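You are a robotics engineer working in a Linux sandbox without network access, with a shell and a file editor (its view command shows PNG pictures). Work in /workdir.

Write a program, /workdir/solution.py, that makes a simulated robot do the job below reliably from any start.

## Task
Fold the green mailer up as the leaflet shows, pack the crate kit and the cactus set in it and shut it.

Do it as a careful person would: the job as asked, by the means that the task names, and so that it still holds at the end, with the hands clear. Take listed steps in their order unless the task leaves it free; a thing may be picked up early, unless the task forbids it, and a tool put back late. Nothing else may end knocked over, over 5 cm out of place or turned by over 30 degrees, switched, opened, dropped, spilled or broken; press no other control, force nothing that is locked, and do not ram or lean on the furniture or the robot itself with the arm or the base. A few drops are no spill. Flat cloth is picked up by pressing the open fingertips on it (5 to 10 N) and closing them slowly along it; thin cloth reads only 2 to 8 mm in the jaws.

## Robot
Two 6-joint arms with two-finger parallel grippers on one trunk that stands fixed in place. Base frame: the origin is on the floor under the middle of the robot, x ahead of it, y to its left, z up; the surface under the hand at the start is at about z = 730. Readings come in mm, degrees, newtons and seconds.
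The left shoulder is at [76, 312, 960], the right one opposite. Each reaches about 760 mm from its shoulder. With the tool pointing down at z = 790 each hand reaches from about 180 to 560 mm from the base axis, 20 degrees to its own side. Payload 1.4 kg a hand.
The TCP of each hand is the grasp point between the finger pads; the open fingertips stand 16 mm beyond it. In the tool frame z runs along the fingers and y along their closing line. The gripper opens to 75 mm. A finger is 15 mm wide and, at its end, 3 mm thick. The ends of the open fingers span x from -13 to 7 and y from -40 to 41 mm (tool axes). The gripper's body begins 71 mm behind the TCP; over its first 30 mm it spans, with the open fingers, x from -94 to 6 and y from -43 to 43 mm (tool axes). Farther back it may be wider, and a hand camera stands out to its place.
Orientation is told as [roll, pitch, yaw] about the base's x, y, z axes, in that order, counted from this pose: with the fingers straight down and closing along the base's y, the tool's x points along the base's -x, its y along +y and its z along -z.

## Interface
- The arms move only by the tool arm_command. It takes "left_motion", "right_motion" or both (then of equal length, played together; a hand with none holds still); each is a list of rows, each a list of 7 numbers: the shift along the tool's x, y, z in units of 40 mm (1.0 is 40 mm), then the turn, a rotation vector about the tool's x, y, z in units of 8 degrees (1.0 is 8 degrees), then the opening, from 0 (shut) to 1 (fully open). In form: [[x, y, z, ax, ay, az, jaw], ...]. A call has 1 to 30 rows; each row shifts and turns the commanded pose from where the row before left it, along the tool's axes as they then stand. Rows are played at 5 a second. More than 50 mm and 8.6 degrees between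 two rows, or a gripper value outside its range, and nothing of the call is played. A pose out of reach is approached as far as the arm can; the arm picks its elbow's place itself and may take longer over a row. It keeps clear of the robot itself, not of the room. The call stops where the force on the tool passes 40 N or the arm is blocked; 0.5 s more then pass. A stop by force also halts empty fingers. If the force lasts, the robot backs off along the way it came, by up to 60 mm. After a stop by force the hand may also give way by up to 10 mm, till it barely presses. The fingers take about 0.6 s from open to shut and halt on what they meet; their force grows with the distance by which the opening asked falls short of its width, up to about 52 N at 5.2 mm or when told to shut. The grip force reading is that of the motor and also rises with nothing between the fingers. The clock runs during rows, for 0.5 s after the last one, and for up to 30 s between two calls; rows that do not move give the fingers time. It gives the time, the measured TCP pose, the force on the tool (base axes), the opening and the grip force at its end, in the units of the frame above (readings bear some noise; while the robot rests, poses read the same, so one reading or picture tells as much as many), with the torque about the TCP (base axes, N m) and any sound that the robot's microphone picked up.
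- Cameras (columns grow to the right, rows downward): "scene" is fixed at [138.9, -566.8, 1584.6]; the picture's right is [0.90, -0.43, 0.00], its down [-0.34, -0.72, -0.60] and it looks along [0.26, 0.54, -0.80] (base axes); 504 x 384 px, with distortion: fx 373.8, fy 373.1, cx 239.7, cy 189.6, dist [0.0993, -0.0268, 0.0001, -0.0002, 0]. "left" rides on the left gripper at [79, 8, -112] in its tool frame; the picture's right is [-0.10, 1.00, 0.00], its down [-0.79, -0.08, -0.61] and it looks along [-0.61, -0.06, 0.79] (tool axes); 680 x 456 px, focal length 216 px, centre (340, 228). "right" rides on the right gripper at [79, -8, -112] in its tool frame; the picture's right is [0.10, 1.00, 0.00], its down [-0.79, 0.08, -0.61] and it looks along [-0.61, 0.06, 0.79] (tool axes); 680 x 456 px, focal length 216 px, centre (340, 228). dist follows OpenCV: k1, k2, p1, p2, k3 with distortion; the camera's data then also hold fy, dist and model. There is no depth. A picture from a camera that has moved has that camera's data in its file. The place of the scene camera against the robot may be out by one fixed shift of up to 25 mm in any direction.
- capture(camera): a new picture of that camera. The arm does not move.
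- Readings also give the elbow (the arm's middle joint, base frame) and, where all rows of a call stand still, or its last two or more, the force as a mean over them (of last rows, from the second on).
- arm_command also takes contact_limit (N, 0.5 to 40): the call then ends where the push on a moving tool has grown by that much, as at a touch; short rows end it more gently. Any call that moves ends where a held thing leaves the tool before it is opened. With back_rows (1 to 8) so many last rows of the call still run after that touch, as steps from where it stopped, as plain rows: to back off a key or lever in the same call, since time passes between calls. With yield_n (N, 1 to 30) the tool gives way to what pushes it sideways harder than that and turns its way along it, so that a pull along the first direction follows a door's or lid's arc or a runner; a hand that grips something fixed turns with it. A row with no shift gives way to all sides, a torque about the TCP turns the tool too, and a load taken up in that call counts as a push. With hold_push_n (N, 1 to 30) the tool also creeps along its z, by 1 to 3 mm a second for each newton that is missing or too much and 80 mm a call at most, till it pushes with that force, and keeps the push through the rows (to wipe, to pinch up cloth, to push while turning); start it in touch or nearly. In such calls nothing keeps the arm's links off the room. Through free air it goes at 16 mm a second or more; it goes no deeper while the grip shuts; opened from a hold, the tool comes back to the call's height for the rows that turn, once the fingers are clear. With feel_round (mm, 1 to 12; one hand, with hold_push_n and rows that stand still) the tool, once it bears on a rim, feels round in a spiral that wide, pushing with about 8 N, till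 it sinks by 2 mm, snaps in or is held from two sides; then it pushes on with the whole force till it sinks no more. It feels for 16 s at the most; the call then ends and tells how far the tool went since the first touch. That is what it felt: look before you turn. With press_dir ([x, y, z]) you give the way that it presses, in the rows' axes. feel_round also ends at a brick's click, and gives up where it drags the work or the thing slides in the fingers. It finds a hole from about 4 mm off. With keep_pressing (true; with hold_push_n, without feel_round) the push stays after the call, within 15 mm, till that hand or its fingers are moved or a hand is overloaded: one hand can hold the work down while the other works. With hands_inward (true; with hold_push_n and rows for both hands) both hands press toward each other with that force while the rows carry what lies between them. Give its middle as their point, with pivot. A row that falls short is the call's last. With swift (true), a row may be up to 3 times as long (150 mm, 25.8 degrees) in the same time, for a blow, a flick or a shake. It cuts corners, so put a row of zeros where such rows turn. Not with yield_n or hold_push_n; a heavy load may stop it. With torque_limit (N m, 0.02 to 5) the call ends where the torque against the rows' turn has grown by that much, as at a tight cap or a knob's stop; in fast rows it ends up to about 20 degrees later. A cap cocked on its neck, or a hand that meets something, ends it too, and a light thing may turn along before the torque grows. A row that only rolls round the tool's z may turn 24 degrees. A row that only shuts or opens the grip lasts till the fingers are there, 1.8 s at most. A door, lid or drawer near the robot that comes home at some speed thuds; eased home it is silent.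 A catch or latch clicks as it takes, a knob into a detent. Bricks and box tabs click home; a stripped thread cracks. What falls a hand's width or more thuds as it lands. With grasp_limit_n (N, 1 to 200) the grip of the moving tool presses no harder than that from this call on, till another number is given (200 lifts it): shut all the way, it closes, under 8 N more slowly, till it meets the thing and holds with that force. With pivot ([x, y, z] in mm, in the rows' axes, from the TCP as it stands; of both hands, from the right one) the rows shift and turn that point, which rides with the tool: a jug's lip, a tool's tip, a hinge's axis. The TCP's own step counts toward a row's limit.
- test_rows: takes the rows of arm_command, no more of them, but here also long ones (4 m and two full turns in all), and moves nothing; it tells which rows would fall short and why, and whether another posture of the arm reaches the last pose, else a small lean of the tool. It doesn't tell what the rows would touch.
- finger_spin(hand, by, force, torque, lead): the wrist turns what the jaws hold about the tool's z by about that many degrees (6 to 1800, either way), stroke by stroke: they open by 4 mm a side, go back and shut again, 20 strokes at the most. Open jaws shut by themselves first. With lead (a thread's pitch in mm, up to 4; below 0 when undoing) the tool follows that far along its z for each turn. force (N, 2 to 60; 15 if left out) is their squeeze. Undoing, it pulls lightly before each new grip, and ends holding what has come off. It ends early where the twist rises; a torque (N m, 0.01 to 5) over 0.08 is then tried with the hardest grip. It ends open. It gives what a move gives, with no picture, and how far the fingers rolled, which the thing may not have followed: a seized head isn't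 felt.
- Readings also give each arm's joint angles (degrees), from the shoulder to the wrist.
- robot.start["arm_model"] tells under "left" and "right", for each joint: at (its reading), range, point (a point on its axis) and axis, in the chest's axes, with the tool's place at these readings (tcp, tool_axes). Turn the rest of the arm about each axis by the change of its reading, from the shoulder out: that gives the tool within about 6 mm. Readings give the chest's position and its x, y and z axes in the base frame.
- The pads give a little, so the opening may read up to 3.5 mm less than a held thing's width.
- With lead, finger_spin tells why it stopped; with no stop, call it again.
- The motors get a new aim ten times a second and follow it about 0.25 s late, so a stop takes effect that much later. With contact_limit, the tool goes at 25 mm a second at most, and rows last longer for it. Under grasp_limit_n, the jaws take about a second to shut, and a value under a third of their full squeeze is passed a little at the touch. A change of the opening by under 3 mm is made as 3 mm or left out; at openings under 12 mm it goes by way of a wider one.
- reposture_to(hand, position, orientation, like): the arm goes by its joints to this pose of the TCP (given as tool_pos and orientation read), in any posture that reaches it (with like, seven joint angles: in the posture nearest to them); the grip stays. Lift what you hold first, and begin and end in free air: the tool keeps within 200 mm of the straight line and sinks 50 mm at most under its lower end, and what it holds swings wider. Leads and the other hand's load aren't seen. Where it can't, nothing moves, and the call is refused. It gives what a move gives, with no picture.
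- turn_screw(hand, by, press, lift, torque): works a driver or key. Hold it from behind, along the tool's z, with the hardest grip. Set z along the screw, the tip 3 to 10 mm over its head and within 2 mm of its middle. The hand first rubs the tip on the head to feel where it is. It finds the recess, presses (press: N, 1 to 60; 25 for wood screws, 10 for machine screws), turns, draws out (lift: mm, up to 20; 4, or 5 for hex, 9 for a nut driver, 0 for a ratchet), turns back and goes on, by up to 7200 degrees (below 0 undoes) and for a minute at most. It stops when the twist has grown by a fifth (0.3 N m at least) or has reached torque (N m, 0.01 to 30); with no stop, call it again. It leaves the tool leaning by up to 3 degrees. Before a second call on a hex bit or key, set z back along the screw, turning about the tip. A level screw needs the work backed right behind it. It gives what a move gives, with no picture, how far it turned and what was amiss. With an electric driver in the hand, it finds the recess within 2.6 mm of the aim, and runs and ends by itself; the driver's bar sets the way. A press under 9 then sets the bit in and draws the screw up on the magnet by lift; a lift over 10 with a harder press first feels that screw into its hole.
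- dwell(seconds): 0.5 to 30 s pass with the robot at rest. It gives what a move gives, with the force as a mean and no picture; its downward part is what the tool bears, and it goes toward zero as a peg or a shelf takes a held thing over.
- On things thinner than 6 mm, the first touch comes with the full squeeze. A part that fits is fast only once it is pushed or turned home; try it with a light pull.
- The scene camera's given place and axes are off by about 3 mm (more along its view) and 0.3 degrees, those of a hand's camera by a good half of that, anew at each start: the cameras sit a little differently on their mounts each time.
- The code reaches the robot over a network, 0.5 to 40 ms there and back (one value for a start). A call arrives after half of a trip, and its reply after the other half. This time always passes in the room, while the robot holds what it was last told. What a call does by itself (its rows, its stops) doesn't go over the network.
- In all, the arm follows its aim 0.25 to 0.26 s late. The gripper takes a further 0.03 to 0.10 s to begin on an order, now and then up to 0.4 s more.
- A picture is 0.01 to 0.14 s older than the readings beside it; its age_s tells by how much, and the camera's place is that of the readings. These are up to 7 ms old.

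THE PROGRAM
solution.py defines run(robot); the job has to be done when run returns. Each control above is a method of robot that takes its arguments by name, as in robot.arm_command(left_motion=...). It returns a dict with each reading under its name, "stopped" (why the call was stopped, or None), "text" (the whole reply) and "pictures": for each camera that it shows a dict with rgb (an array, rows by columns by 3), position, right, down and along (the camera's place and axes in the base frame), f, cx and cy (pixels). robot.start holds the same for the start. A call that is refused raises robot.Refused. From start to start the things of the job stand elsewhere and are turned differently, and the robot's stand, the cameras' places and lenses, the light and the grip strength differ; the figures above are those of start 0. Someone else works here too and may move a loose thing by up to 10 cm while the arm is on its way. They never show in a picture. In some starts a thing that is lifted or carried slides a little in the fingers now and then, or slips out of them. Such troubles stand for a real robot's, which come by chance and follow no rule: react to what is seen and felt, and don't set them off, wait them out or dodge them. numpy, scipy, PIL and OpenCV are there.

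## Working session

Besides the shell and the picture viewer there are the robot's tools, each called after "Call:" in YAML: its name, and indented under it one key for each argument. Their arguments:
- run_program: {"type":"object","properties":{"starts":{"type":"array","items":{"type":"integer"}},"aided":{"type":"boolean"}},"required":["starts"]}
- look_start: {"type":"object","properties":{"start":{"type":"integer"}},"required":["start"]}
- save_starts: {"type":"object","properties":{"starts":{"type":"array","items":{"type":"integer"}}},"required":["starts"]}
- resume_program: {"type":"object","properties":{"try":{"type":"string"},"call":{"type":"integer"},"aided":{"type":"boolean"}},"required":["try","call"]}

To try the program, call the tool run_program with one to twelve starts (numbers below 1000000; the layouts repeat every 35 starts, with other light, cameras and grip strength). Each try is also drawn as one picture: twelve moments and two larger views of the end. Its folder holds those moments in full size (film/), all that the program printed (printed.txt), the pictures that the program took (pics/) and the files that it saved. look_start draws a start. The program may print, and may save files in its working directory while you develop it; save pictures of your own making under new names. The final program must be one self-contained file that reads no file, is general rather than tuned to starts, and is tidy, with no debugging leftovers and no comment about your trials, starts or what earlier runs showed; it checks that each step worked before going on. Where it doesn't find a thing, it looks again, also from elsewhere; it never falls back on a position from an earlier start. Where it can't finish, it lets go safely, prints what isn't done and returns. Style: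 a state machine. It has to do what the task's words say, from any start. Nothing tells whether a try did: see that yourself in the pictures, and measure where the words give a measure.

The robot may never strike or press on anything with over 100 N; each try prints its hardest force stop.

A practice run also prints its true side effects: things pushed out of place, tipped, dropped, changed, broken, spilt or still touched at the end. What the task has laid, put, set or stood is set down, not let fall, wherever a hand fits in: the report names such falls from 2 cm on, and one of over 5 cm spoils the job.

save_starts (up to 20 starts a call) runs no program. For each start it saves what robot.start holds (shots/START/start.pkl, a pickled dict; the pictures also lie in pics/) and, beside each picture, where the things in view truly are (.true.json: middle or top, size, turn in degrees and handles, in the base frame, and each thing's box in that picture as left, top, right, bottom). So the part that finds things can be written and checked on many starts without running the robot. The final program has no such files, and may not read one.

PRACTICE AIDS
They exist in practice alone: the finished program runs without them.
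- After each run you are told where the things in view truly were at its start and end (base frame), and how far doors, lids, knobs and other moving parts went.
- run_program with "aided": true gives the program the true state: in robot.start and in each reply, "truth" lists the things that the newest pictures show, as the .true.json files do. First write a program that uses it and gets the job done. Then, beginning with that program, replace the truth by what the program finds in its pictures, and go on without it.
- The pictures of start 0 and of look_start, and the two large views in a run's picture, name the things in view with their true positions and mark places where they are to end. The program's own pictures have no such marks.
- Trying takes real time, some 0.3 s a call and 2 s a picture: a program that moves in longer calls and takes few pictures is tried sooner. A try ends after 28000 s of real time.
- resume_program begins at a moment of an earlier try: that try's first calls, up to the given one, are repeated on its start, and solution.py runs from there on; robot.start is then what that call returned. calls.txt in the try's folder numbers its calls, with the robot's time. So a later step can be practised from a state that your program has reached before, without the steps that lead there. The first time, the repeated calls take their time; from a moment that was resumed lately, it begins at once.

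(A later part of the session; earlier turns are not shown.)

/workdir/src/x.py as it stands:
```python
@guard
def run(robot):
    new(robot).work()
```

```bash
cd /workdir && for d in runs/073* runs/078*; do awk -v d=${d:9} '/ pinch /{p=$3" "$4" "$5" "$6" "$7; x=$NF} / rolled /{r=$3" "$5" "$6; x2=$NF; getline; if ($0 ~ /anchor|#/) getline; f=$0; sub(/.*F~/,"F~",f); sub(/ ::.*/,"",f); print d,p,"->",r,f,x,x2}' $d/log.txt; done | cut -c1-140; grep -c . /dev/null
```

```text
start72 10.4 r:(61,-42,3) e(3,0,-2) F(3,-7,21) g66 -> r:(59,-39,2) F(3,-7,16) g58 F~21 |409,2,-92 |413,2,-93
start75 8.7 r:(61,-49,3) e(4,-4,-1) F(5,-7,23) g59 -> r:(53,-44,3) F(5,-7,16) g16 F~5 |400,-8,-92 |404,-7,-92
start75 4.6 r:(61,-47,4) e(4,-6,-1) F(5,-6,24) g66 -> r:(56,-44,3) F(4,-8,19) g54 F~19 |403,-8,-92 |407,-7,-93
start76 5.5 r:(56,-44,4) e(-2,-4,-1) F(4,-5,21) g65 -> r:(55,-42,3) F(2,-4,14) g11 F~15 |407,-6,-92 |411,-6,-92
start79 5.1 r:(59,-48,3) e(2,-6,-1) F(3,-3,21) g64 -> r:(58,-40,2) F(1,-3,14) g36 F~16 |417,3,-88 |424,5,-88
start97 15.4 r:(62,-45,4) e(4,-1,-0) F(1,-5,18) g63 -> r:(60,-36,3) F(2,-5,13) g40 F~10 |414,3,-88 |425,5,-89
start97 8.4 r:(60,-42,4) e(2,2,-1) F(2,-4,18) g63 -> r:(58,-33,2) F(1,-7,15) g53 F~23 |428,6,-90 |440,8,-91
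start106 6.6 r:(62,-45,4) e(3,-3,-1) F(5,-4,22) g62 -> r:(57,-41,3) F(2,-2,14) g16 F~10 |365,-11,-92 |371,-9,-92
start107 7.2 r:(61,-41,3) e(3,1,-2) F(2,-6,19) g67 -> r:(59,-42,3) F(1,1,14) g8 F~17 |382,6,-90 |387,7,-90
start109 8.6 r:(60,-39,3) e(2,-1,-3) F(2,-7,18) g69 -> r:(59,-38,2) F(3,-10,18) g59 F~21 |390,-2,-87 |393,-2,-87
start111 4.4 r:(60,-43,4) e(2,-1,-2) F(2,-7,18) g64 -> r:(58,-37,3) F(3,-9,17) g60 F~23 |390,-7,-92 |391,-6,-92
start113 17.8 r:(58,-41,4) e(-0,-1,-1) F(4,-9,22) g65 -> r:(55,-40,4) F(2,-7,17) g53 F~18 |368,-10,-90 |376,-9,-91
start118 4.9 r:(61,-46,3) e(3,-4,-1) F(2,-4,20) g64 -> r:(59,-42,3) F(2,-3,12) g10 F~1 |361,12,-88 |360,13,-89
start118 9.8 r:(62,-48,4) e(4,-5,-0) F(2,-4,22) g62 -> r:(60,-43,1) F(2,-4,11) g47 F~12 |358,13,-89 |363,14,-89
start119 4.7 r:(60,-39,3) e(3,1,-3) F(3,-8,20) g66 -> r:(59,-34,3) F(2,-4,19) g62 F~24 |390,12,-87 |391,12,-87
start130 5.4 r:(57,-40,4) e(1,2,-2) F(2,-6,17) g64 -> r:(51,-30,4) F(2,-6,14) g12 F~-0 |370,4,-92 |384,8,-92
start130 14.2 r:(59,-41,3) e(2,1,-2) F(3,-7,18) g62 -> r:(44,-21,3) F(1,-2,14) g12 F~1 |385,9,-92 |410,17,-92
start130 11.2 r:(58,-41,4) e(0,1,-2) F(5,-10,19) g61 -> r:(51,-32,4) F(1,-3,11) g0 F~1 |381,0,-92 |392,4,-92
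start130 3.8 r:(57,-37,4) e(-0,3,-2) F(2,-6,16) g65 -> r:(51,-25,4) F(1,-3,12) g19 F~0 |380,1,-92 |397,6,-92
start130 5.9 r:(58,-38,4) e(2,2,-2) F(1,-7,20) g66 -> r:(52,-28,4) F(3,-6,16) g24 F~0 |374,-1,-93 |388,3,-92
start130 7.6 r:(59,-41,4) e(2,2,-2) F(3,-7,16) g61 -> r:(52,-28,4) F(3,-5,16) g27 F~1 |390,3,-93 |404,7,-93
start130 13.8 r:(58,-40,4) e(1,2,-2) F(2,-8,16) g62 -> r:(36,8,3) F(3,-3,15) g27 F~0 |381,0,-93 |435,19,-90
start132 11.3 r:(60,-45,4) e(1,-2,-1) F(2,-7,19) g63 -> r:(62,-42,2) F(1,-8,17) g56 F~21 |404,7,-89 |407,7,-89
start133 5.0 r:(60,-43,3) e(3,-3,-1) F(5,-5,20) g68 -> r:(56,-36,3) F(3,-8,17) g32 F~1 |347,-2,-91 |354,0,-91
start133 5.0 r:(60,-46,3) e(3,-4,-1) F(3,-6,21) g64 -> r:(56,-39,4) F(3,-7,13) g26 F~1 |352,0,-91 |355,2,-91
start133 5.8 r:(60,-45,3) e(2,-4,-1) F(2,-6,19) g63 -> r:(55,-35,4) F(3,-7,16) g28 F~1 |353,2,-91 |362,5,-91
start133 8.6 r:(58,-44,3) e(0,-4,-1) F(3,-3,17) g64 -> r:(53,-35,4) F(1,-3,14) g14 F~1 |359,6,-91 |367,9,-90
start133 6.1 r:(60,-45,3) e(2,-4,-1) F(3,-5,19) g65 -> r:(56,-40,4) F(2,-5,14) g7 F~1 |365,9,-90 |367,10,-91
start133 4.6 r:(59,-46,3) e(2,-4,-1) F(4,-6,21) g62 -> r:(56,-42,3) F(4,-5,14) g0 F~3 |366,11,-91 |367,12,-91
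start133 5.8 r:(58,-46,3) e(1,-3,-1) F(3,-5,19) g62 -> r:(53,-36,4) F(3,-6,15) g24 F~2 |365,12,-91 |375,15,-91
0
```

```bash
cd /workdir && wc -l src/*.py dev.py x.py && cat src/a_core.py
```

```text
   386 src/a_core.py
    99 src/b_view.py
   262 src/c_model.py
    98 src/c_pack.py
    48 src/d_cal.py
    91 src/dev.py
    37 src/dry_dev.py
   143 src/e_hand.py
   112 src/f_job.py
   126 src/g_1.py
   106 src/g_2.py
    62 src/g_3.py
    98 src/g_4.py
   132 src/g_5.py
   113 src/g_6.py
   107 src/g_7.py
     3 src/x.py
  2023 totalwc: dev.py: No such file or directory
wc: x.py: No such file or directory
```

```bash
cd /workdir && cat src/e_hand.py src/f_job.py
```

```text
# ---------------------------------------------------------------- a hand at work on the mailer
OPEN = 75.0
NO_PUSH = (0, 0, 0)


def lean(pitch=0.0, roll=0.0, spin=0.0):
    """Tool axes in a hand's own box axes: the body leans to the front by pitch and outward by roll;
    spin takes the camera from the front to the outside."""
    return turn(EY, roll) @ turn(EX, pitch) @ turn(EZ, spin) @ tool_frame(-EZ, -EY)


def heel(R):
    """How far a fingertip's lowest corner lies under its middle."""
    return 6.0 * abs(R[2, 0]) + 3.0 * abs(R[2, 1])


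def bear(R, force):
    """A push on the table that leans a little the way the fingers point, which the wrist bears more stiffly."""
    return force * vec(0.4 * R[0, 2], 0.4 * R[1, 2], -1)


class Hand:
    """Moves one arm in the mailer's axes, with u counted toward the arm's own side."""

    def __init__(self, rig, side, box):
        self.rig, self.side, self.box = rig, side, box
        self.arm = rig.arm[side]
        self.flip = vec(SIGN[side], 1, 1)
        self.R, self.gap = lean(), OPEN
        self.rest = vec(270, self.arm.sign * 380, 900)

    def to(self, spot=None, R=None, gap=None, push=None, finger=0, shut=False, **how):
        """A waypoint for the fingertips' middle, or for the outer (1) or inner (-1) finger's pad."""
        self.R = self.R if R is None else R
        self.gap = self.gap if gap is None else gap
        way = Way(jaw=0.0 if shut else None if gap is None else min(1.0, gap / OPEN), **how)
        if spot is not None:
            way.tip = self.box.at(*(self.flip * (spot + self.R[:, 1] * finger * self.gap / 2)))
            way.R = self.box.R @ (self.flip[:, None] * self.R * vec(1, self.flip[0], 1))
        if push is not None:
            way.push = np.r_[self.box.toward(*(self.flip * push)), -self.flip[0] * finger * self.gap / 2]
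        return way

    def on(self, name, u, v, off=0.0, angles=()):
        """A point `off` mm outside a panel's outer face, and the way into that face; u, v as on the flat blank."""
        R, p = Mailer((0, 0, 0), {**self.box.angle, **dict(angles)}).frames()[name]
        return self.flip * (R @ (self.flip * (u, v, -off)) + p - TABLE_Z * EZ), self.flip * R[:, 2]

    def go(self, *ways, **options):
        self.rig.go(self.side, *ways, **options)

    def where(self, finger=0):
        tip, R = self.arm.pose()
        return self.flip * self.box.local(tip - R[:, 1] * self.flip[0] * finger * self.arm.gap / 2)

    def axes(self):
        """The tool's true axes, in the hand's own box axes."""
        return self.flip[:, None] * (self.box.R.T @ self.arm.pose()[1]) * vec(1, self.flip[0], 1)

    def trace(self, ways, step=2):
        """Follows waypoints under load, leaning harder where the tool stays behind."""
        arm = self.arm
        for k in range(0, len(ways), step):
            self.go(*ways[k:k + step])
            most = np.degrees(vec(3.0, 3.0, 3.0, 1.2, 1.0, 0.4) / GAIN)
            arm.trim = np.clip(arm.trim + 0.6 * (arm.q_aim - arm.q), -most, most)

    def follow(self, ways, within=5.0, tries=3):
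        """Goes from waypoint to waypoint under load, each till it is reached; tells how far off the last one it is."""
        for way in ways:
            for _ in range(tries):
                self.trace([way])
                off = np.linalg.norm(self.arm.pose()[0] - way.tip)
                if off < within:
                    break
        return off

    def ease(self):
        """Stops pushing."""
        self.arm.trim = np.zeros(6)
        self.go(self.to(push=NO_PUSH, rows=2))

    def rise(self, height):
        """Stops pushing and goes straight up to this height, if it is lower."""
        self.arm.trim = np.zeros(6)
        tip = self.arm.aim()[0]
        top = vec(*tip[:2], max(tip[2], TABLE_Z + height))
        return [Way(push=NO_PUSH, rows=2 if self.arm.push.any() else 1), Way(top, speed=15)]

    def back(self, distance):
        """A waypoint straight back along the fingers from where the hand is aimed."""
        tip, R = self.arm.aim()
        return Way(tip - distance * R[:, 2], speed=15)

    def travel(self, spot, R, gap, height, finger=0):
        """Waypoints up to a height, across, and to a place in free air."""
        over = self.to(vec(spot[0], spot[1], max(height, spot[2])), R, gap, finger=finger)
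        over.joints = np.linalg.norm(over.tip - self.arm.aim()[0]) > 150
        return self.rise(height) + [over, self.to(spot, finger=finger, speed=15)]

    def press(self, u, v, R, gap, force, height=40):
        """Presses the card on the table."""
        w = CARD + heel(R)
        self.go(*self.travel(vec(u, v, w + 12), R, gap, height), self.to(vec(u, v, w), speed=5),
                self.to(push=bear(R, force), rows=3))

    def parked(self):
        return np.linalg.norm(self.arm.aim()[0] - self.rest) < 30

    def park(self, height=120):
        if not self.parked():
            self.go(*self.rise(height), Way(self.rest, DOWN, joints=True), free=True)
            self.rig.anchor(self.side)

    def peel(self, crease, way, length, R, top, press):
        """Raises a flat flap: one finger stands by its crease, the other pinches its edge, and the hand rolls."""
        way, inset = vec(*way, 0), 9.0
        axis, span = np.cross(way, EZ), length + inset
        foot = 1 if R[:, 1] @ way > 0 else -1
        pivot = vec(*crease, CARD + heel(R)) - inset * way
        level = turn(axis, -1 - np.degrees(CARD / span)) @ R
        push = bear(R, press) - 0.3 * press * way
        self.go(*self.travel(pivot + 6 * EZ, level, span + 6, 40, foot), free=True)
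        self.rig.settle(self.side)
        self.go(self.to(pivot, finger=foot, speed=4), self.to(push=bear(R, press), finger=0.6 * foot, rows=3))
        self.go(self.to(pivot, gap=span, finger=foot, shut=True), self.to(push=push, finger=0.6 * foot, rows=6),
                grasp_limit_n=0.38 * press)
        rep("pinch %.1f" % self.rig.reply[self.side + "_grasp_force"], self, finger=foot)
        ways = []
        for angle in np.linspace(0, top, 7):
            chord = vec(inset + length * cos(angle), length * sin(angle))
            rolled = turn(axis, np.degrees(np.arctan2(*chord[::-1]))) @ level
            ways.append(self.to(pivot + EZ * 2 * sin(angle), rolled, np.hypot(*chord), push, foot, shut=True, speed=10))
        self.go(*ways)
        rep("rolled", self, finger=foot)
        held = self.arm.gap > span - 16
        if held:
            self.rig.wait(4)
        self.go(self.to(push=bear(R, press), finger=foot, gap=min(OPEN, span + 8)), self.to(rows=3), self.to(push=NO_PUSH, rows=3),
                self.to(pivot + 45 * EZ, turn(axis, 0.5 * top) @ R, finger=foot, speed=15), grasp_limit_n=200)
        return held


# ---------------------------------------------------------------- the job
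# Calibration views: shift from the blank's middle (ahead, to the own side, up), then roll, pitch and spin.
VIEWS = [(0, 110, 110, 0, -20, -60), (-20, 40, 60, 15, -20, -20), (0, -30, 70, -20, -25, 20),
         (20, 20, 110, 0, -5, 60), (70, 60, 60, 25, -25, 50), (-50, 130, 50, -25, 0, 0), (40, 120, 130, 20, -35, -40)]
MIDDLE = (0, 60, 0)
WEIGHT, GYRATION = vec(0, 50, 0), 120.0  # where the flat blank's weight lies, and how widely it is spread
PUSHES = [(182, -51, 0, 1), (-182, 51, 0, -1), (75, 218, -1, 0), (-132, -72, 1, 0)]  # edges that turn it left, and the way to push
DEEP, SIDELONG = (28, 22), (42, 50)  # grips on the front wall: the fingertips' height, and the hand's lean
# A state of the job: what it does, the creases that it moves, the test that it worked, and how often it may be tried.
State = namedtuple("State", "name action ranges worked tries", defaults=(None, None, 4))


class Job:
    def __init__(self, robot):
        self.rig = Rig(robot)
        self.mishaps = (Trouble, robot.Refused)
        self.box = Mailer((420, 0, 0))
        self.packs, self.views = packs(), []
        self.edge = None  # the table surely reaches this near
        self.flat_place = self.home = None  # where both hands reach all of the flat blank, and of the standing mailer
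        self.locked, self.packed = set(), []
        self.set_down = None  # while something is held aloft: the hand, and the waypoints that put it down
        self.left, self.right = (Hand(self.rig, side, self.box) for side in HANDS)

    def pair(self, side):
        """The hand on that side, and the other one."""
        return (self.left, self.right) if side == "left" else (self.right, self.left)

    def find(self):
        homes = {hand.side: [Way(hand.rest, DOWN, jaw=0, joints=True)] for hand in (self.left, self.right)}
        self.rig.move(**homes, free=True)
        self.rig.scene_mend = None
        view = self.rig.look("scene")
        self.box.search([view], 250, 180)
        if self.box.fit([view]) < LIKELY:
            self.look_around()
        first = Mailer(self.box.place)
        self.calibrate()
        after, view = Mailer(first.place), View("scene", self.rig.picture("scene"), self.rig.arm)
        after.search([view], 120, 30)
        after.fit([view])
        note("stayed", first.place, after.place)
        if np.abs((after.place - first.place) * (1, 1, 3)).max() > 10:
            raise Trouble("the blank moved while it was measured")
        self.edge = self.box.place[0] - 120
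        self.flat_place = vec(np.clip(self.edge + 65, 365, 405), 0, -90)
        self.home = vec(np.clip(self.edge + 45, 402, 415), 0, -90)

    def look_around(self):
        """Searches the whole table for the mailer with the hands' cameras."""
        for hand in (self.left, self.right):
            hand.go(*hand.rise(170), Way(vec(400, 170 * hand.arm.sign, 930), from_rpy(0, -10, 0), joints=True), free=True)
            view, seen = self.rig.look(hand.side), Mailer((420, 0, 0), self.box.angle)
            hand.park()
            seen.search([view], 250, 180)
            if seen.fit([view]) > LIKELY:
                self.box.place = seen.place
                return
        raise Trouble("the mailer is not in sight")

    def calibrate(self):
        shots, touches = [], []
        for hand in (self.left, self.right):
            arm, s = hand.arm, hand.arm.sign
            for dx, dy, dz, roll, pitch, spin in VIEWS:
                tip = np.maximum(self.box.at(0, 0, dz), (350, -999, 0)) + vec(dx, s * dy, 0)
                R = arm.reaching(tip, pitch, turn(EX, s * roll) @ turn(EZ, s * spin))
                if R is None:
                    continue
                hand.go(Way(tip, R, joints=True), free=True)
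                view, seen = self.rig.look(hand.side), Mailer(self.box.place)
                seen.search([view], 60, 12)
                matches = lock_on(view, seen)
                if matches:
                    shots.append((view, matches))
            self.box.place = calibrate(self.rig.arm, shots, touches, self.box.place)[0]
            for ahead, aside, spin in ((0, 40, -25), (-10, 110, 30)):
                spot = self.card_near(np.maximum(self.box.at(0, 0, 0), (350, -999, 0)) + vec(ahead, s * aside, 0))
                R = arm.reaching(spot + 30 * EZ, 0, turn(EZ, s * spin))
                if R is None:
                    continue
                hand.go(Way(spot + 30 * EZ, R, joints=True), Way(spot - 10 * EZ, speed=8))
                touches.append((hand.side, arm.q.copy(), arm.way.copy(), TABLE_Z + CARD + heel(R) - 0.25 * arm.force[2]))
                hand.go(Way(spot + 30 * EZ))
            hand.park(60)
        self.box.place, misfit = calibrate(self.rig.arm, shots, touches, self.box.place)
        note("calibrated", len(shots), misfit, self.box.place)
        view = self.rig.look("scene")
        R, p = view.R, view.p
        seen = Mailer(self.box.place)
        seen.search([view], 60, 6)
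        seen.fit([view])
        view.p = p + self.box.at(0, 0, 0) - seen.at(0, 0, 0)
        if lock_on(view, self.box, shift=15, tilt=1.5):
            self.rig.scene_mend = view.R @ R.T, view.p - p

    def card_near(self, point):
        """The nearest place that is well inside the flat blank."""
        u, v, _ = self.box.local(point)
        spots = [self.box.at(np.clip(u, -180, 180), np.clip(v, -25, 25), 0),
                 self.box.at(np.clip(u, -55, 55), np.clip(v, -80, 220), 0)]
        return min(spots, key=lambda p: np.linalg.norm(p - point))

    def observe(self, cameras, ranges=(), shift=10.0):
        """Takes pictures and finds the mailer's place and the creases named in `ranges`."""
        self.views = views = [self.rig.look(name) for name in cameras]
        note("before", views=views, job=self, quiet=True)
        share = self.box.locate(views, dict(ranges), shift, SURE if len(views) > 1 else LIKELY + 0.05)
        note("seen", "".join(c[0] for c in cameras), share, job=self, ranges=ranges)
        return share
```

```bash
cd /workdir && cat src/a_core.py
```

```text
"""Folds a roll-end mailer, packs two small boxes in it and shuts it."""
import re
from collections import namedtuple
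from functools import partial

import cv2
import numpy as np
from scipy.optimize import least_squares, minimize

# ---------------------------------------------------------------- geometry
TABLE_Z = 730.0
TIP = 16.0  # the fingertips stand this far beyond the TCP
DOWN = np.diag([-1.0, 1.0, -1.0])
EX, EY, EZ = np.eye(3)
HANDS = ("left", "right")


class Trouble(Exception):
    """A step that did not work."""


def vec(*a):
    return np.array(a, float)


def unit(v):
    v = np.asarray(v, float)
    return v / np.linalg.norm(v)


def rotv(v):
    """Rotation matrix of a rotation vector in radians."""
    return cv2.Rodrigues(np.asarray(v, float))[0]


def logm(R):
    return cv2.Rodrigues(np.ascontiguousarray(R))[0].ravel()


def turn(axis, deg):
    return rotv(np.asarray(axis, float) * np.radians(deg))


def from_rpy(r, p, y):
    return turn(EZ, y) @ turn(EY, p) @ turn(EX, r) @ DOWN


def to_rpy(R):
    M = R @ DOWN.T
    return np.degrees([np.arctan2(M[2, 1], M[2, 2]), -np.arcsin(M[2, 0]), np.arctan2(M[1, 0], M[0, 0])])


def sin(deg):
    return np.sin(np.radians(deg))


def cos(deg):
    return np.cos(np.radians(deg))


def wrap(deg):
    return (deg + 180.0) % 360.0 - 180.0


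def tool_frame(along, back):
    """Tool axes: fingers along `along`, the camera's side toward `back`."""
    z = unit(along)
    x = unit(np.asarray(back, float) - z * (z @ back))
    return np.column_stack([x, np.cross(z, x), z])


# ---------------------------------------------------------------- one arm
JOINTS = [0, 1, 3, 4, 5, 6]
GAIN = vec(80, 80, 80, 10, 10, 10)  # N m per radian
LAG = vec(0.17, 0.6, 0.3, 0.25, 0.35, 0.2)  # degrees that friction holds a joint back
# corners of the hand and its camera, from the fingertips; they keep ahead of or above the robot's stand
CORNERS = np.array([(x, s * y, -z) for s in (-1, 1) for x, y, z in ((102, 24, 112), (102, 24, 160), (-96, 46, 85), (-96, 46, 120))])
STAND_X, STAND_Z = 190.0, 880.0
# calibration: joint offsets, camera shift and turn, sag under weight, backlash
CAL_MEAN = np.r_[np.zeros(12), 0, 0.03, 0.08, 0.35, 0.1, 0, -0.12, np.zeros(5)]
CAL_SPREAD = np.r_[[2.0] * 6, [1.5] * 3, [0.2] * 3, 0.01, 0.03, 0.06, 0.2, 0.2, 0.01, [0.08] * 6]


class Arm:
    """Kinematics of one arm, with the difference between read and true pose."""

    def __init__(self, start, side):
        model = start["arm_model"][side]
        chest = np.array(start["chest position"], float)
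        self.side = side
        self.sign = 1 if side == "left" else -1
        self.q0 = np.array(model["at"])[JOINTS]
        self.limits = np.array(model["range"])[JOINTS]
        self.points = np.array(model["point"])[JOINTS] + chest
        self.axes = np.array([unit(a) for a in np.array(model["axis"])[JOINTS]])
        self.tcp0 = np.array(model["tcp"]) + chest
        u, _, vt = np.linalg.svd(np.array(model["tool_axes"]).T)
        self.rot0 = u @ vt
        self.cal = CAL_MEAN.copy()
        self.way = np.zeros(6)  # the way that each joint last went
        self.lag = LAG.copy()
        self.jaw = 1.0
        self.q = self.q0.copy()
        self.read(start)
        self.sync()

    def chain(self, q):
        R, t = np.eye(3), np.zeros(3)
        points, axes = np.zeros((6, 3)), np.zeros((6, 3))
        for i in range(6):
            points[i], axes[i] = R @ self.points[i] + t, R @ self.axes[i]
            step = rotv(self.axes[i] * np.radians(q[i] - self.q0[i]))
            t = t + R @ (self.points[i] - step @ self.points[i])
            R = R @ step
        return R @ self.tcp0 + t, R @ self.rot0, points, axes

    def fk(self, q):
        return self.chain(q)[:2]

    def ik(self, p, R, q=None):
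        """Joint angles for a TCP pose, or None."""
        if q is None:
            d = p - self.points[0]
            q = vec(-self.sign * np.degrees(np.arctan2(d[1], d[0])), 45, 70, 50, 90, 0)
            Rq = self.fk(q)[1]
            q[5] = self.sign * np.degrees(np.arctan2(R[:, 0] @ Rq[:, 1], R[:, 0] @ Rq[:, 0])) * (Rq[:, 2] @ self.chain(q)[3][5]) * self.sign
        q = np.array(q, float)
        for _ in range(40):
            pc, Rc, points, axes = self.chain(q)
            err = np.r_[p - pc, 200 * logm(R @ Rc.T)]
            if np.abs(err).max() < 0.02:
                return q
            jac = np.vstack([np.cross(axes, pc - points).T, 200 * axes.T])
            dq = np.degrees(np.linalg.solve(jac.T @ jac + 25 * np.eye(6), jac.T @ err))
            q = q + dq * min(1.0, 25 / np.abs(dq).max())
        return None

    def margin(self, q):
        """Degrees from the nearest joint limit."""
        if q is None:
            return -99.0
        return min((q - self.limits[:, 0]).min(), (self.limits[:, 1] - q).min())

    def weight_torque(self, q):
        p, R, pts, axes = self.chain(q)
        middles = [(pts[1] + pts[2]) / 2, (pts[2] + pts[3]) / 2, pts[4], p - R @ vec(40, 0, 110)]
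        torque = np.zeros(6)
        for middle, kg, n in zip(middles, (1.3, 1.0, 0.8, 0.7), (2, 3, 4, 6)):
            d = middle - pts[:n]
            torque[:n] += 0.0098 * kg * (d[:, 0] * axes[:n, 1] - d[:, 1] * axes[:n, 0])
        return torque

    def slack(self, q, way, cal=None, torque=None):
        """True minus read joint angles."""
        cal = self.cal if cal is None else cal
        torque = self.weight_torque(q) if torque is None else torque
        return cal[:6] + cal[12:18] * torque + cal[18:24] * way

    def read(self, reply):
        s = self.side
        self.read_pose = np.array(reply[s + "_tool_pos"], float), from_rpy(*reply[s + "_orientation"])
        rough = np.array(reply[s + "_joint angles"], float)[JOINTS]
        fine = self.ik(*self.read_pose, rough)
        self.q = rough if fine is None else (rough + fine) / 2
        self.gap = reply[s + "_finger_gap"]
        self.force = np.array(reply[s + "_wrist_force"], float)

    def sync(self):
        """Takes the commanded pose to be where the arm is."""
        self.cmd = self.read_pose
        self.q_cmd = self.q.copy()
        self.q_aim = self.q.copy()
        self.push = np.zeros(4)
        self.trim = np.zeros(6)  # how far the commands lead, to bear an unforeseen load

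    def pose(self):
        """True place of the fingertips and the tool's axes."""
        return self.pose_at(self.q)

    def pose_at(self, q):
        p, R = self.fk(q + self.slack(q, self.way))
        return p + TIP * R[:, 2], R

    def aim(self):
        return self.pose_at(self.q_aim)

    def hulls(self, whole):
        """Corner points of convex pieces that enclose the hand, or the whole arm."""
        tip, R = self.pose()

        def slab(x0, x1, y0, y1, z):
            return [tip + R @ vec(x, y, -z) for x in (x0, x1) for y in (y0, y1)]

        half = self.gap / 2
        out = [slab(-96, 8, -46, 46, 85) + slab(-96, 8, -46, 46, 120), slab(-80, -8, -36, 36, 120) + slab(-80, -8, -36, 36, 175)]
        for s in (-1, 1):
            knee = slab(-28, 7, s * half, s * (half + 13), 35)
            out += [slab(-8, 7, s * half, s * (half + 4), -1) + knee, knee + slab(-90, 7, s * half * 0.3, s * (half * 0.3 + 34), 85)]
        if whole:
            out.append(slab(-20, 102, -24, 24, 112) + slab(-20, 102, -24, 24, 160))
            joints = self.chain(self.q + self.cal[:6])[2]
            ball = 55 * np.vstack([np.eye(3), -np.eye(3), np.mgrid[-1:2:2, -1:2:2, -1:2:2].reshape(3, -1).T * 0.58])
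            out += [np.vstack([a + ball, b + ball]) for a, b in zip(joints, joints[1:])]
        return [np.array(points) for points in out]

    def solve(self, tip, R, q=None):
        """Joint readings at which the fingertips truly have this pose, or None."""
        q = self.ik(tip - TIP * R[:, 2], R, q)
        if q is None:
            return None
        return q - self.slack(q - self.slack(q, self.way), self.way)

    def reach(self, tip, R):
        """How much room a pose leaves to the joints' limits and to the stand."""
        corners = tip + CORNERS @ R.T
        return min(self.margin(self.solve(tip, R)), np.maximum(corners[:, 0] - STAND_X, corners[:, 2] - STAND_Z).min() / 2)

    def reaching(self, tip, pitch=0.0, twist=np.eye(3)):
        """Tool axes that point away from the shoulder, pitched no farther than it takes to get there; or None."""
        bearing = np.degrees(np.arctan2(*(tip - self.points[0])[1::-1]))
        tools = (turn(EZ, bearing) @ turn(EY, pitch - more) @ twist @ DOWN for more in range(0, 65, 5))
        return next((R for R in tools if self.reach(tip, R) > 8), None)

    def row(self, q, push, jaw):
        """The next row: aims at joint angles q, ahead of friction, pushing with `push` newtons."""
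        self.way = np.clip(self.way + (q - self.q_aim) / 0.1, -1, 1)
        self.q_aim, self.push, self.jaw = q, push, jaw
        return self.row_to(q + self.way * self.lag + self.trim + self.wind_up(q, push))

    def wind_up(self, q, push):
        if not push.any():
            return np.zeros(6)
        p, R, points, axes = self.chain(q)
        spot = p + TIP * R[:, 2] + push[3] * R[:, 1]
        return np.degrees(np.cross(axes, spot - points) @ push[:3] / 1000 / GAIN)

    def row_to(self, q_cmd):
        q_cmd = np.clip(q_cmd, self.limits[:, 0] + 0.5, self.limits[:, 1] - 0.5)
        p0, R0 = self.cmd
        p, R = self.fk(q_cmd)
        shift, spin = R0.T @ (p - p0), np.degrees(logm(R0.T @ R))
        share = min(1.0, 49 / max(np.linalg.norm(shift), 1e-9), 8.5 / max(np.linalg.norm(spin), 1e-9))
        shift, spin = shift * share, spin * share
        self.cmd = p0 + R0 @ shift, R0 @ rotv(np.radians(spin))
        self.q_cmd = q_cmd
        return [float(x) for x in (*(shift / 40), *(spin / 8), self.jaw)]

    def learn_lag(self):
        """At rest in free air: notes how far each joint stays behind its command."""
        seen = np.clip((self.q_cmd - self.q) * self.way, 0.4 * LAG, 1.8 * LAG)
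        moved = (np.abs(self.way) > 0.99) & (np.abs(self.q_aim - self.q) < 0.8)
        self.lag += 0.15 * moved * (seen - self.lag)

    def mend_row(self):
        """A row that takes out what is left between aim and reading."""
        err = self.q_aim - self.q
        q_cmd = self.q_cmd.copy()
        for j in np.flatnonzero(np.abs(err) > vec(0.06, 0.06, 0.07, 0.12, 0.15, 0.3)):
            way = np.sign(err[j])
            if way * (self.q_cmd[j] - self.q[j]) > 0.5 * self.lag[j]:
                q_cmd[j] += err[j]
            else:
                q_cmd[j] = self.q_aim[j] + 0.9 * way * self.lag[j]
            self.way[j] = way
        return self.row_to(q_cmd)


class Way:
    """A waypoint: fingertips' place, tool axes, and how to get there."""

    def __init__(self, tip=None, R=None, jaw=None, push=None, speed=30.0, rows=1, joints=False):
        self.tip, self.R, self.jaw, self.push = tip, R, jaw, push
        self.speed, self.rows, self.joints = speed, rows, joints


# ---------------------------------------------------------------- both arms
class Rig:
    """Plays waypoints on both arms."""

    def __init__(self, robot):
        self.robot = robot
        self.reply = robot.start
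        self.arm = {side: Arm(robot.start, side) for side in HANDS}
        self.sounds = []
        self.scene_mend = None

    def plan(self, arm, ways):
        """Joint angles, push and opening for each row of a list of waypoints."""
        steps = []
        q, push, jaw = arm.q_aim, arm.push, arm.jaw
        tip, R = arm.aim()
        for way in ways:
            tip1 = tip if way.tip is None else np.asarray(way.tip, float)
            R1 = R if way.R is None else way.R
            push1 = push if way.push is None else np.r_[way.push, 0.0][:4]
            jaw1 = jaw if way.jaw is None else way.jaw
            spin = logm(R.T @ R1)
            n = max(way.rows, np.linalg.norm(tip1 - tip) / way.speed,
                    np.degrees(np.linalg.norm(spin)) / min(7.0, way.speed * 0.6))
            q_from, q_to = q, arm.solve(tip1, R1) if way.joints else None
            if way.joints:
                if arm.margin(q_to) < 1:
                    raise Trouble("the %s hand cannot reach %s" % (arm.side, np.round(tip1)))
                poses = [arm.fk(q + (q_to - q) * k / 8) for k in range(9)]
                n = max([n] + [8 * max(np.linalg.norm(b[0] - a[0]) / way.speed,
                                       np.degrees(np.linalg.norm(logm(a[1].T @ b[1]))) / 7)
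                               for a, b in zip(poses, poses[1:])])
            n = int(np.ceil(n - 1e-6))
            for k in range(1, n + 1):
                s = k / n
                if way.joints:
                    q = q_from + (q_to - q_from) * s
                elif way.tip is not None or way.R is not None:
                    q = arm.solve(tip + (tip1 - tip) * s, R @ rotv(spin * s), q)
                    if arm.margin(q) < 0.5:
                        raise Trouble("the %s hand cannot reach %s" % (arm.side, np.round(tip1)))
                steps.append((q, push + (push1 - push) * s, jaw + (jaw1 - jaw) * s))
            tip, R, push, jaw = tip1, R1, push1, jaw1
        return steps

    def send(self, rows, **options):
        """Plays rows and tells how many were done: fewer only if the fingers lost touch with something."""
        reply = self.robot.arm_command(**{side + "_motion": r for side, r in rows.items()}, **options)
        self.reply = reply
        for arm in self.arm.values():
            arm.read(reply)
        self.sounds += [line for line in reply["text"].split("\n") if "sound" in line or "click" in line]
        stop = reply["stopped"] or "".join(str(reply[key]) for key in reply if "reach" in key)
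        if not stop:
            return max(len(r) for r in rows.values())
        for side in rows:
            self.arm[side].sync()
        if "left the tool" not in stop:
            raise Trouble("a move was cut short: " + stop)
        return int(re.search(r"stopped in row (\d+)", reply["text"] + "stopped in row 1").group(1)) - 1

    def move(self, left=(), right=(), free=False, carrying=False, **options):
        """Plays the waypoints; `free` says that the hands end in free air, `carrying` that a thing must stay in them."""
        plans = {side: self.plan(self.arm[side], ways) for side, ways in zip(HANDS, (left, right)) if ways}
        first, total, stops = 0, max(len(p) for p in plans.values()), 0
        while first < total:
            count = min(30, total - first)
            rows = {}
            for side, steps in plans.items():
                arm = self.arm[side]
                if first < len(steps):
                    part = [arm.row(*step) for step in steps[first:first + count]]
                    rows[side] = part + [[0.0] * 6 + [arm.jaw]] * (count - len(part))
            done = self.send(rows, **options)
            first, stops = first + done, stops + (done < count)
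            if stops > (0 if carrying else 5):
                raise Trouble("something slipped from the fingers")
        if free:
            for side in plans:
                self.arm[side].learn_lag()

    def go(self, side, *ways, **options):
        self.move(**{side: ways}, **options)

    def settle(self, *sides, within=0.8, tries=3):
        """In free air: corrects until the fingertips are where they were aimed."""
        for _ in range(tries):
            off = [s for s in sides if np.linalg.norm(self.arm[s].pose()[0] - self.arm[s].aim()[0]) > within]
            if not off:
                return
            self.send({s: [self.arm[s].mend_row()] for s in off})

    def anchor(self, side):
        """In free air: gives the commanded pose outright, since rows only tell its changes and their errors add up."""
        arm = self.arm[side]
        was = arm.q.copy()
        self.reply = self.robot.reposture_to(hand=side, position=arm.cmd[0].tolist(), orientation=to_rpy(arm.cmd[1]).tolist(),
                                             like=self.reply[side + "_joint angles"])
        arm.read(self.reply)
        if np.abs(arm.q - was).max() > 0.2: note("anchor", side, (arm.q - was) * 10)

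    def wait(self, seconds):
        reply = self.robot.dwell(seconds=seconds)
        for arm in self.arm.values():
            arm.read(reply)

    def picture(self, name):
        return self.robot.capture(camera=name)["pictures"][name]

    def look(self, name):
        return View(name, self.picture(name), self.arm, self.scene_mend)
```

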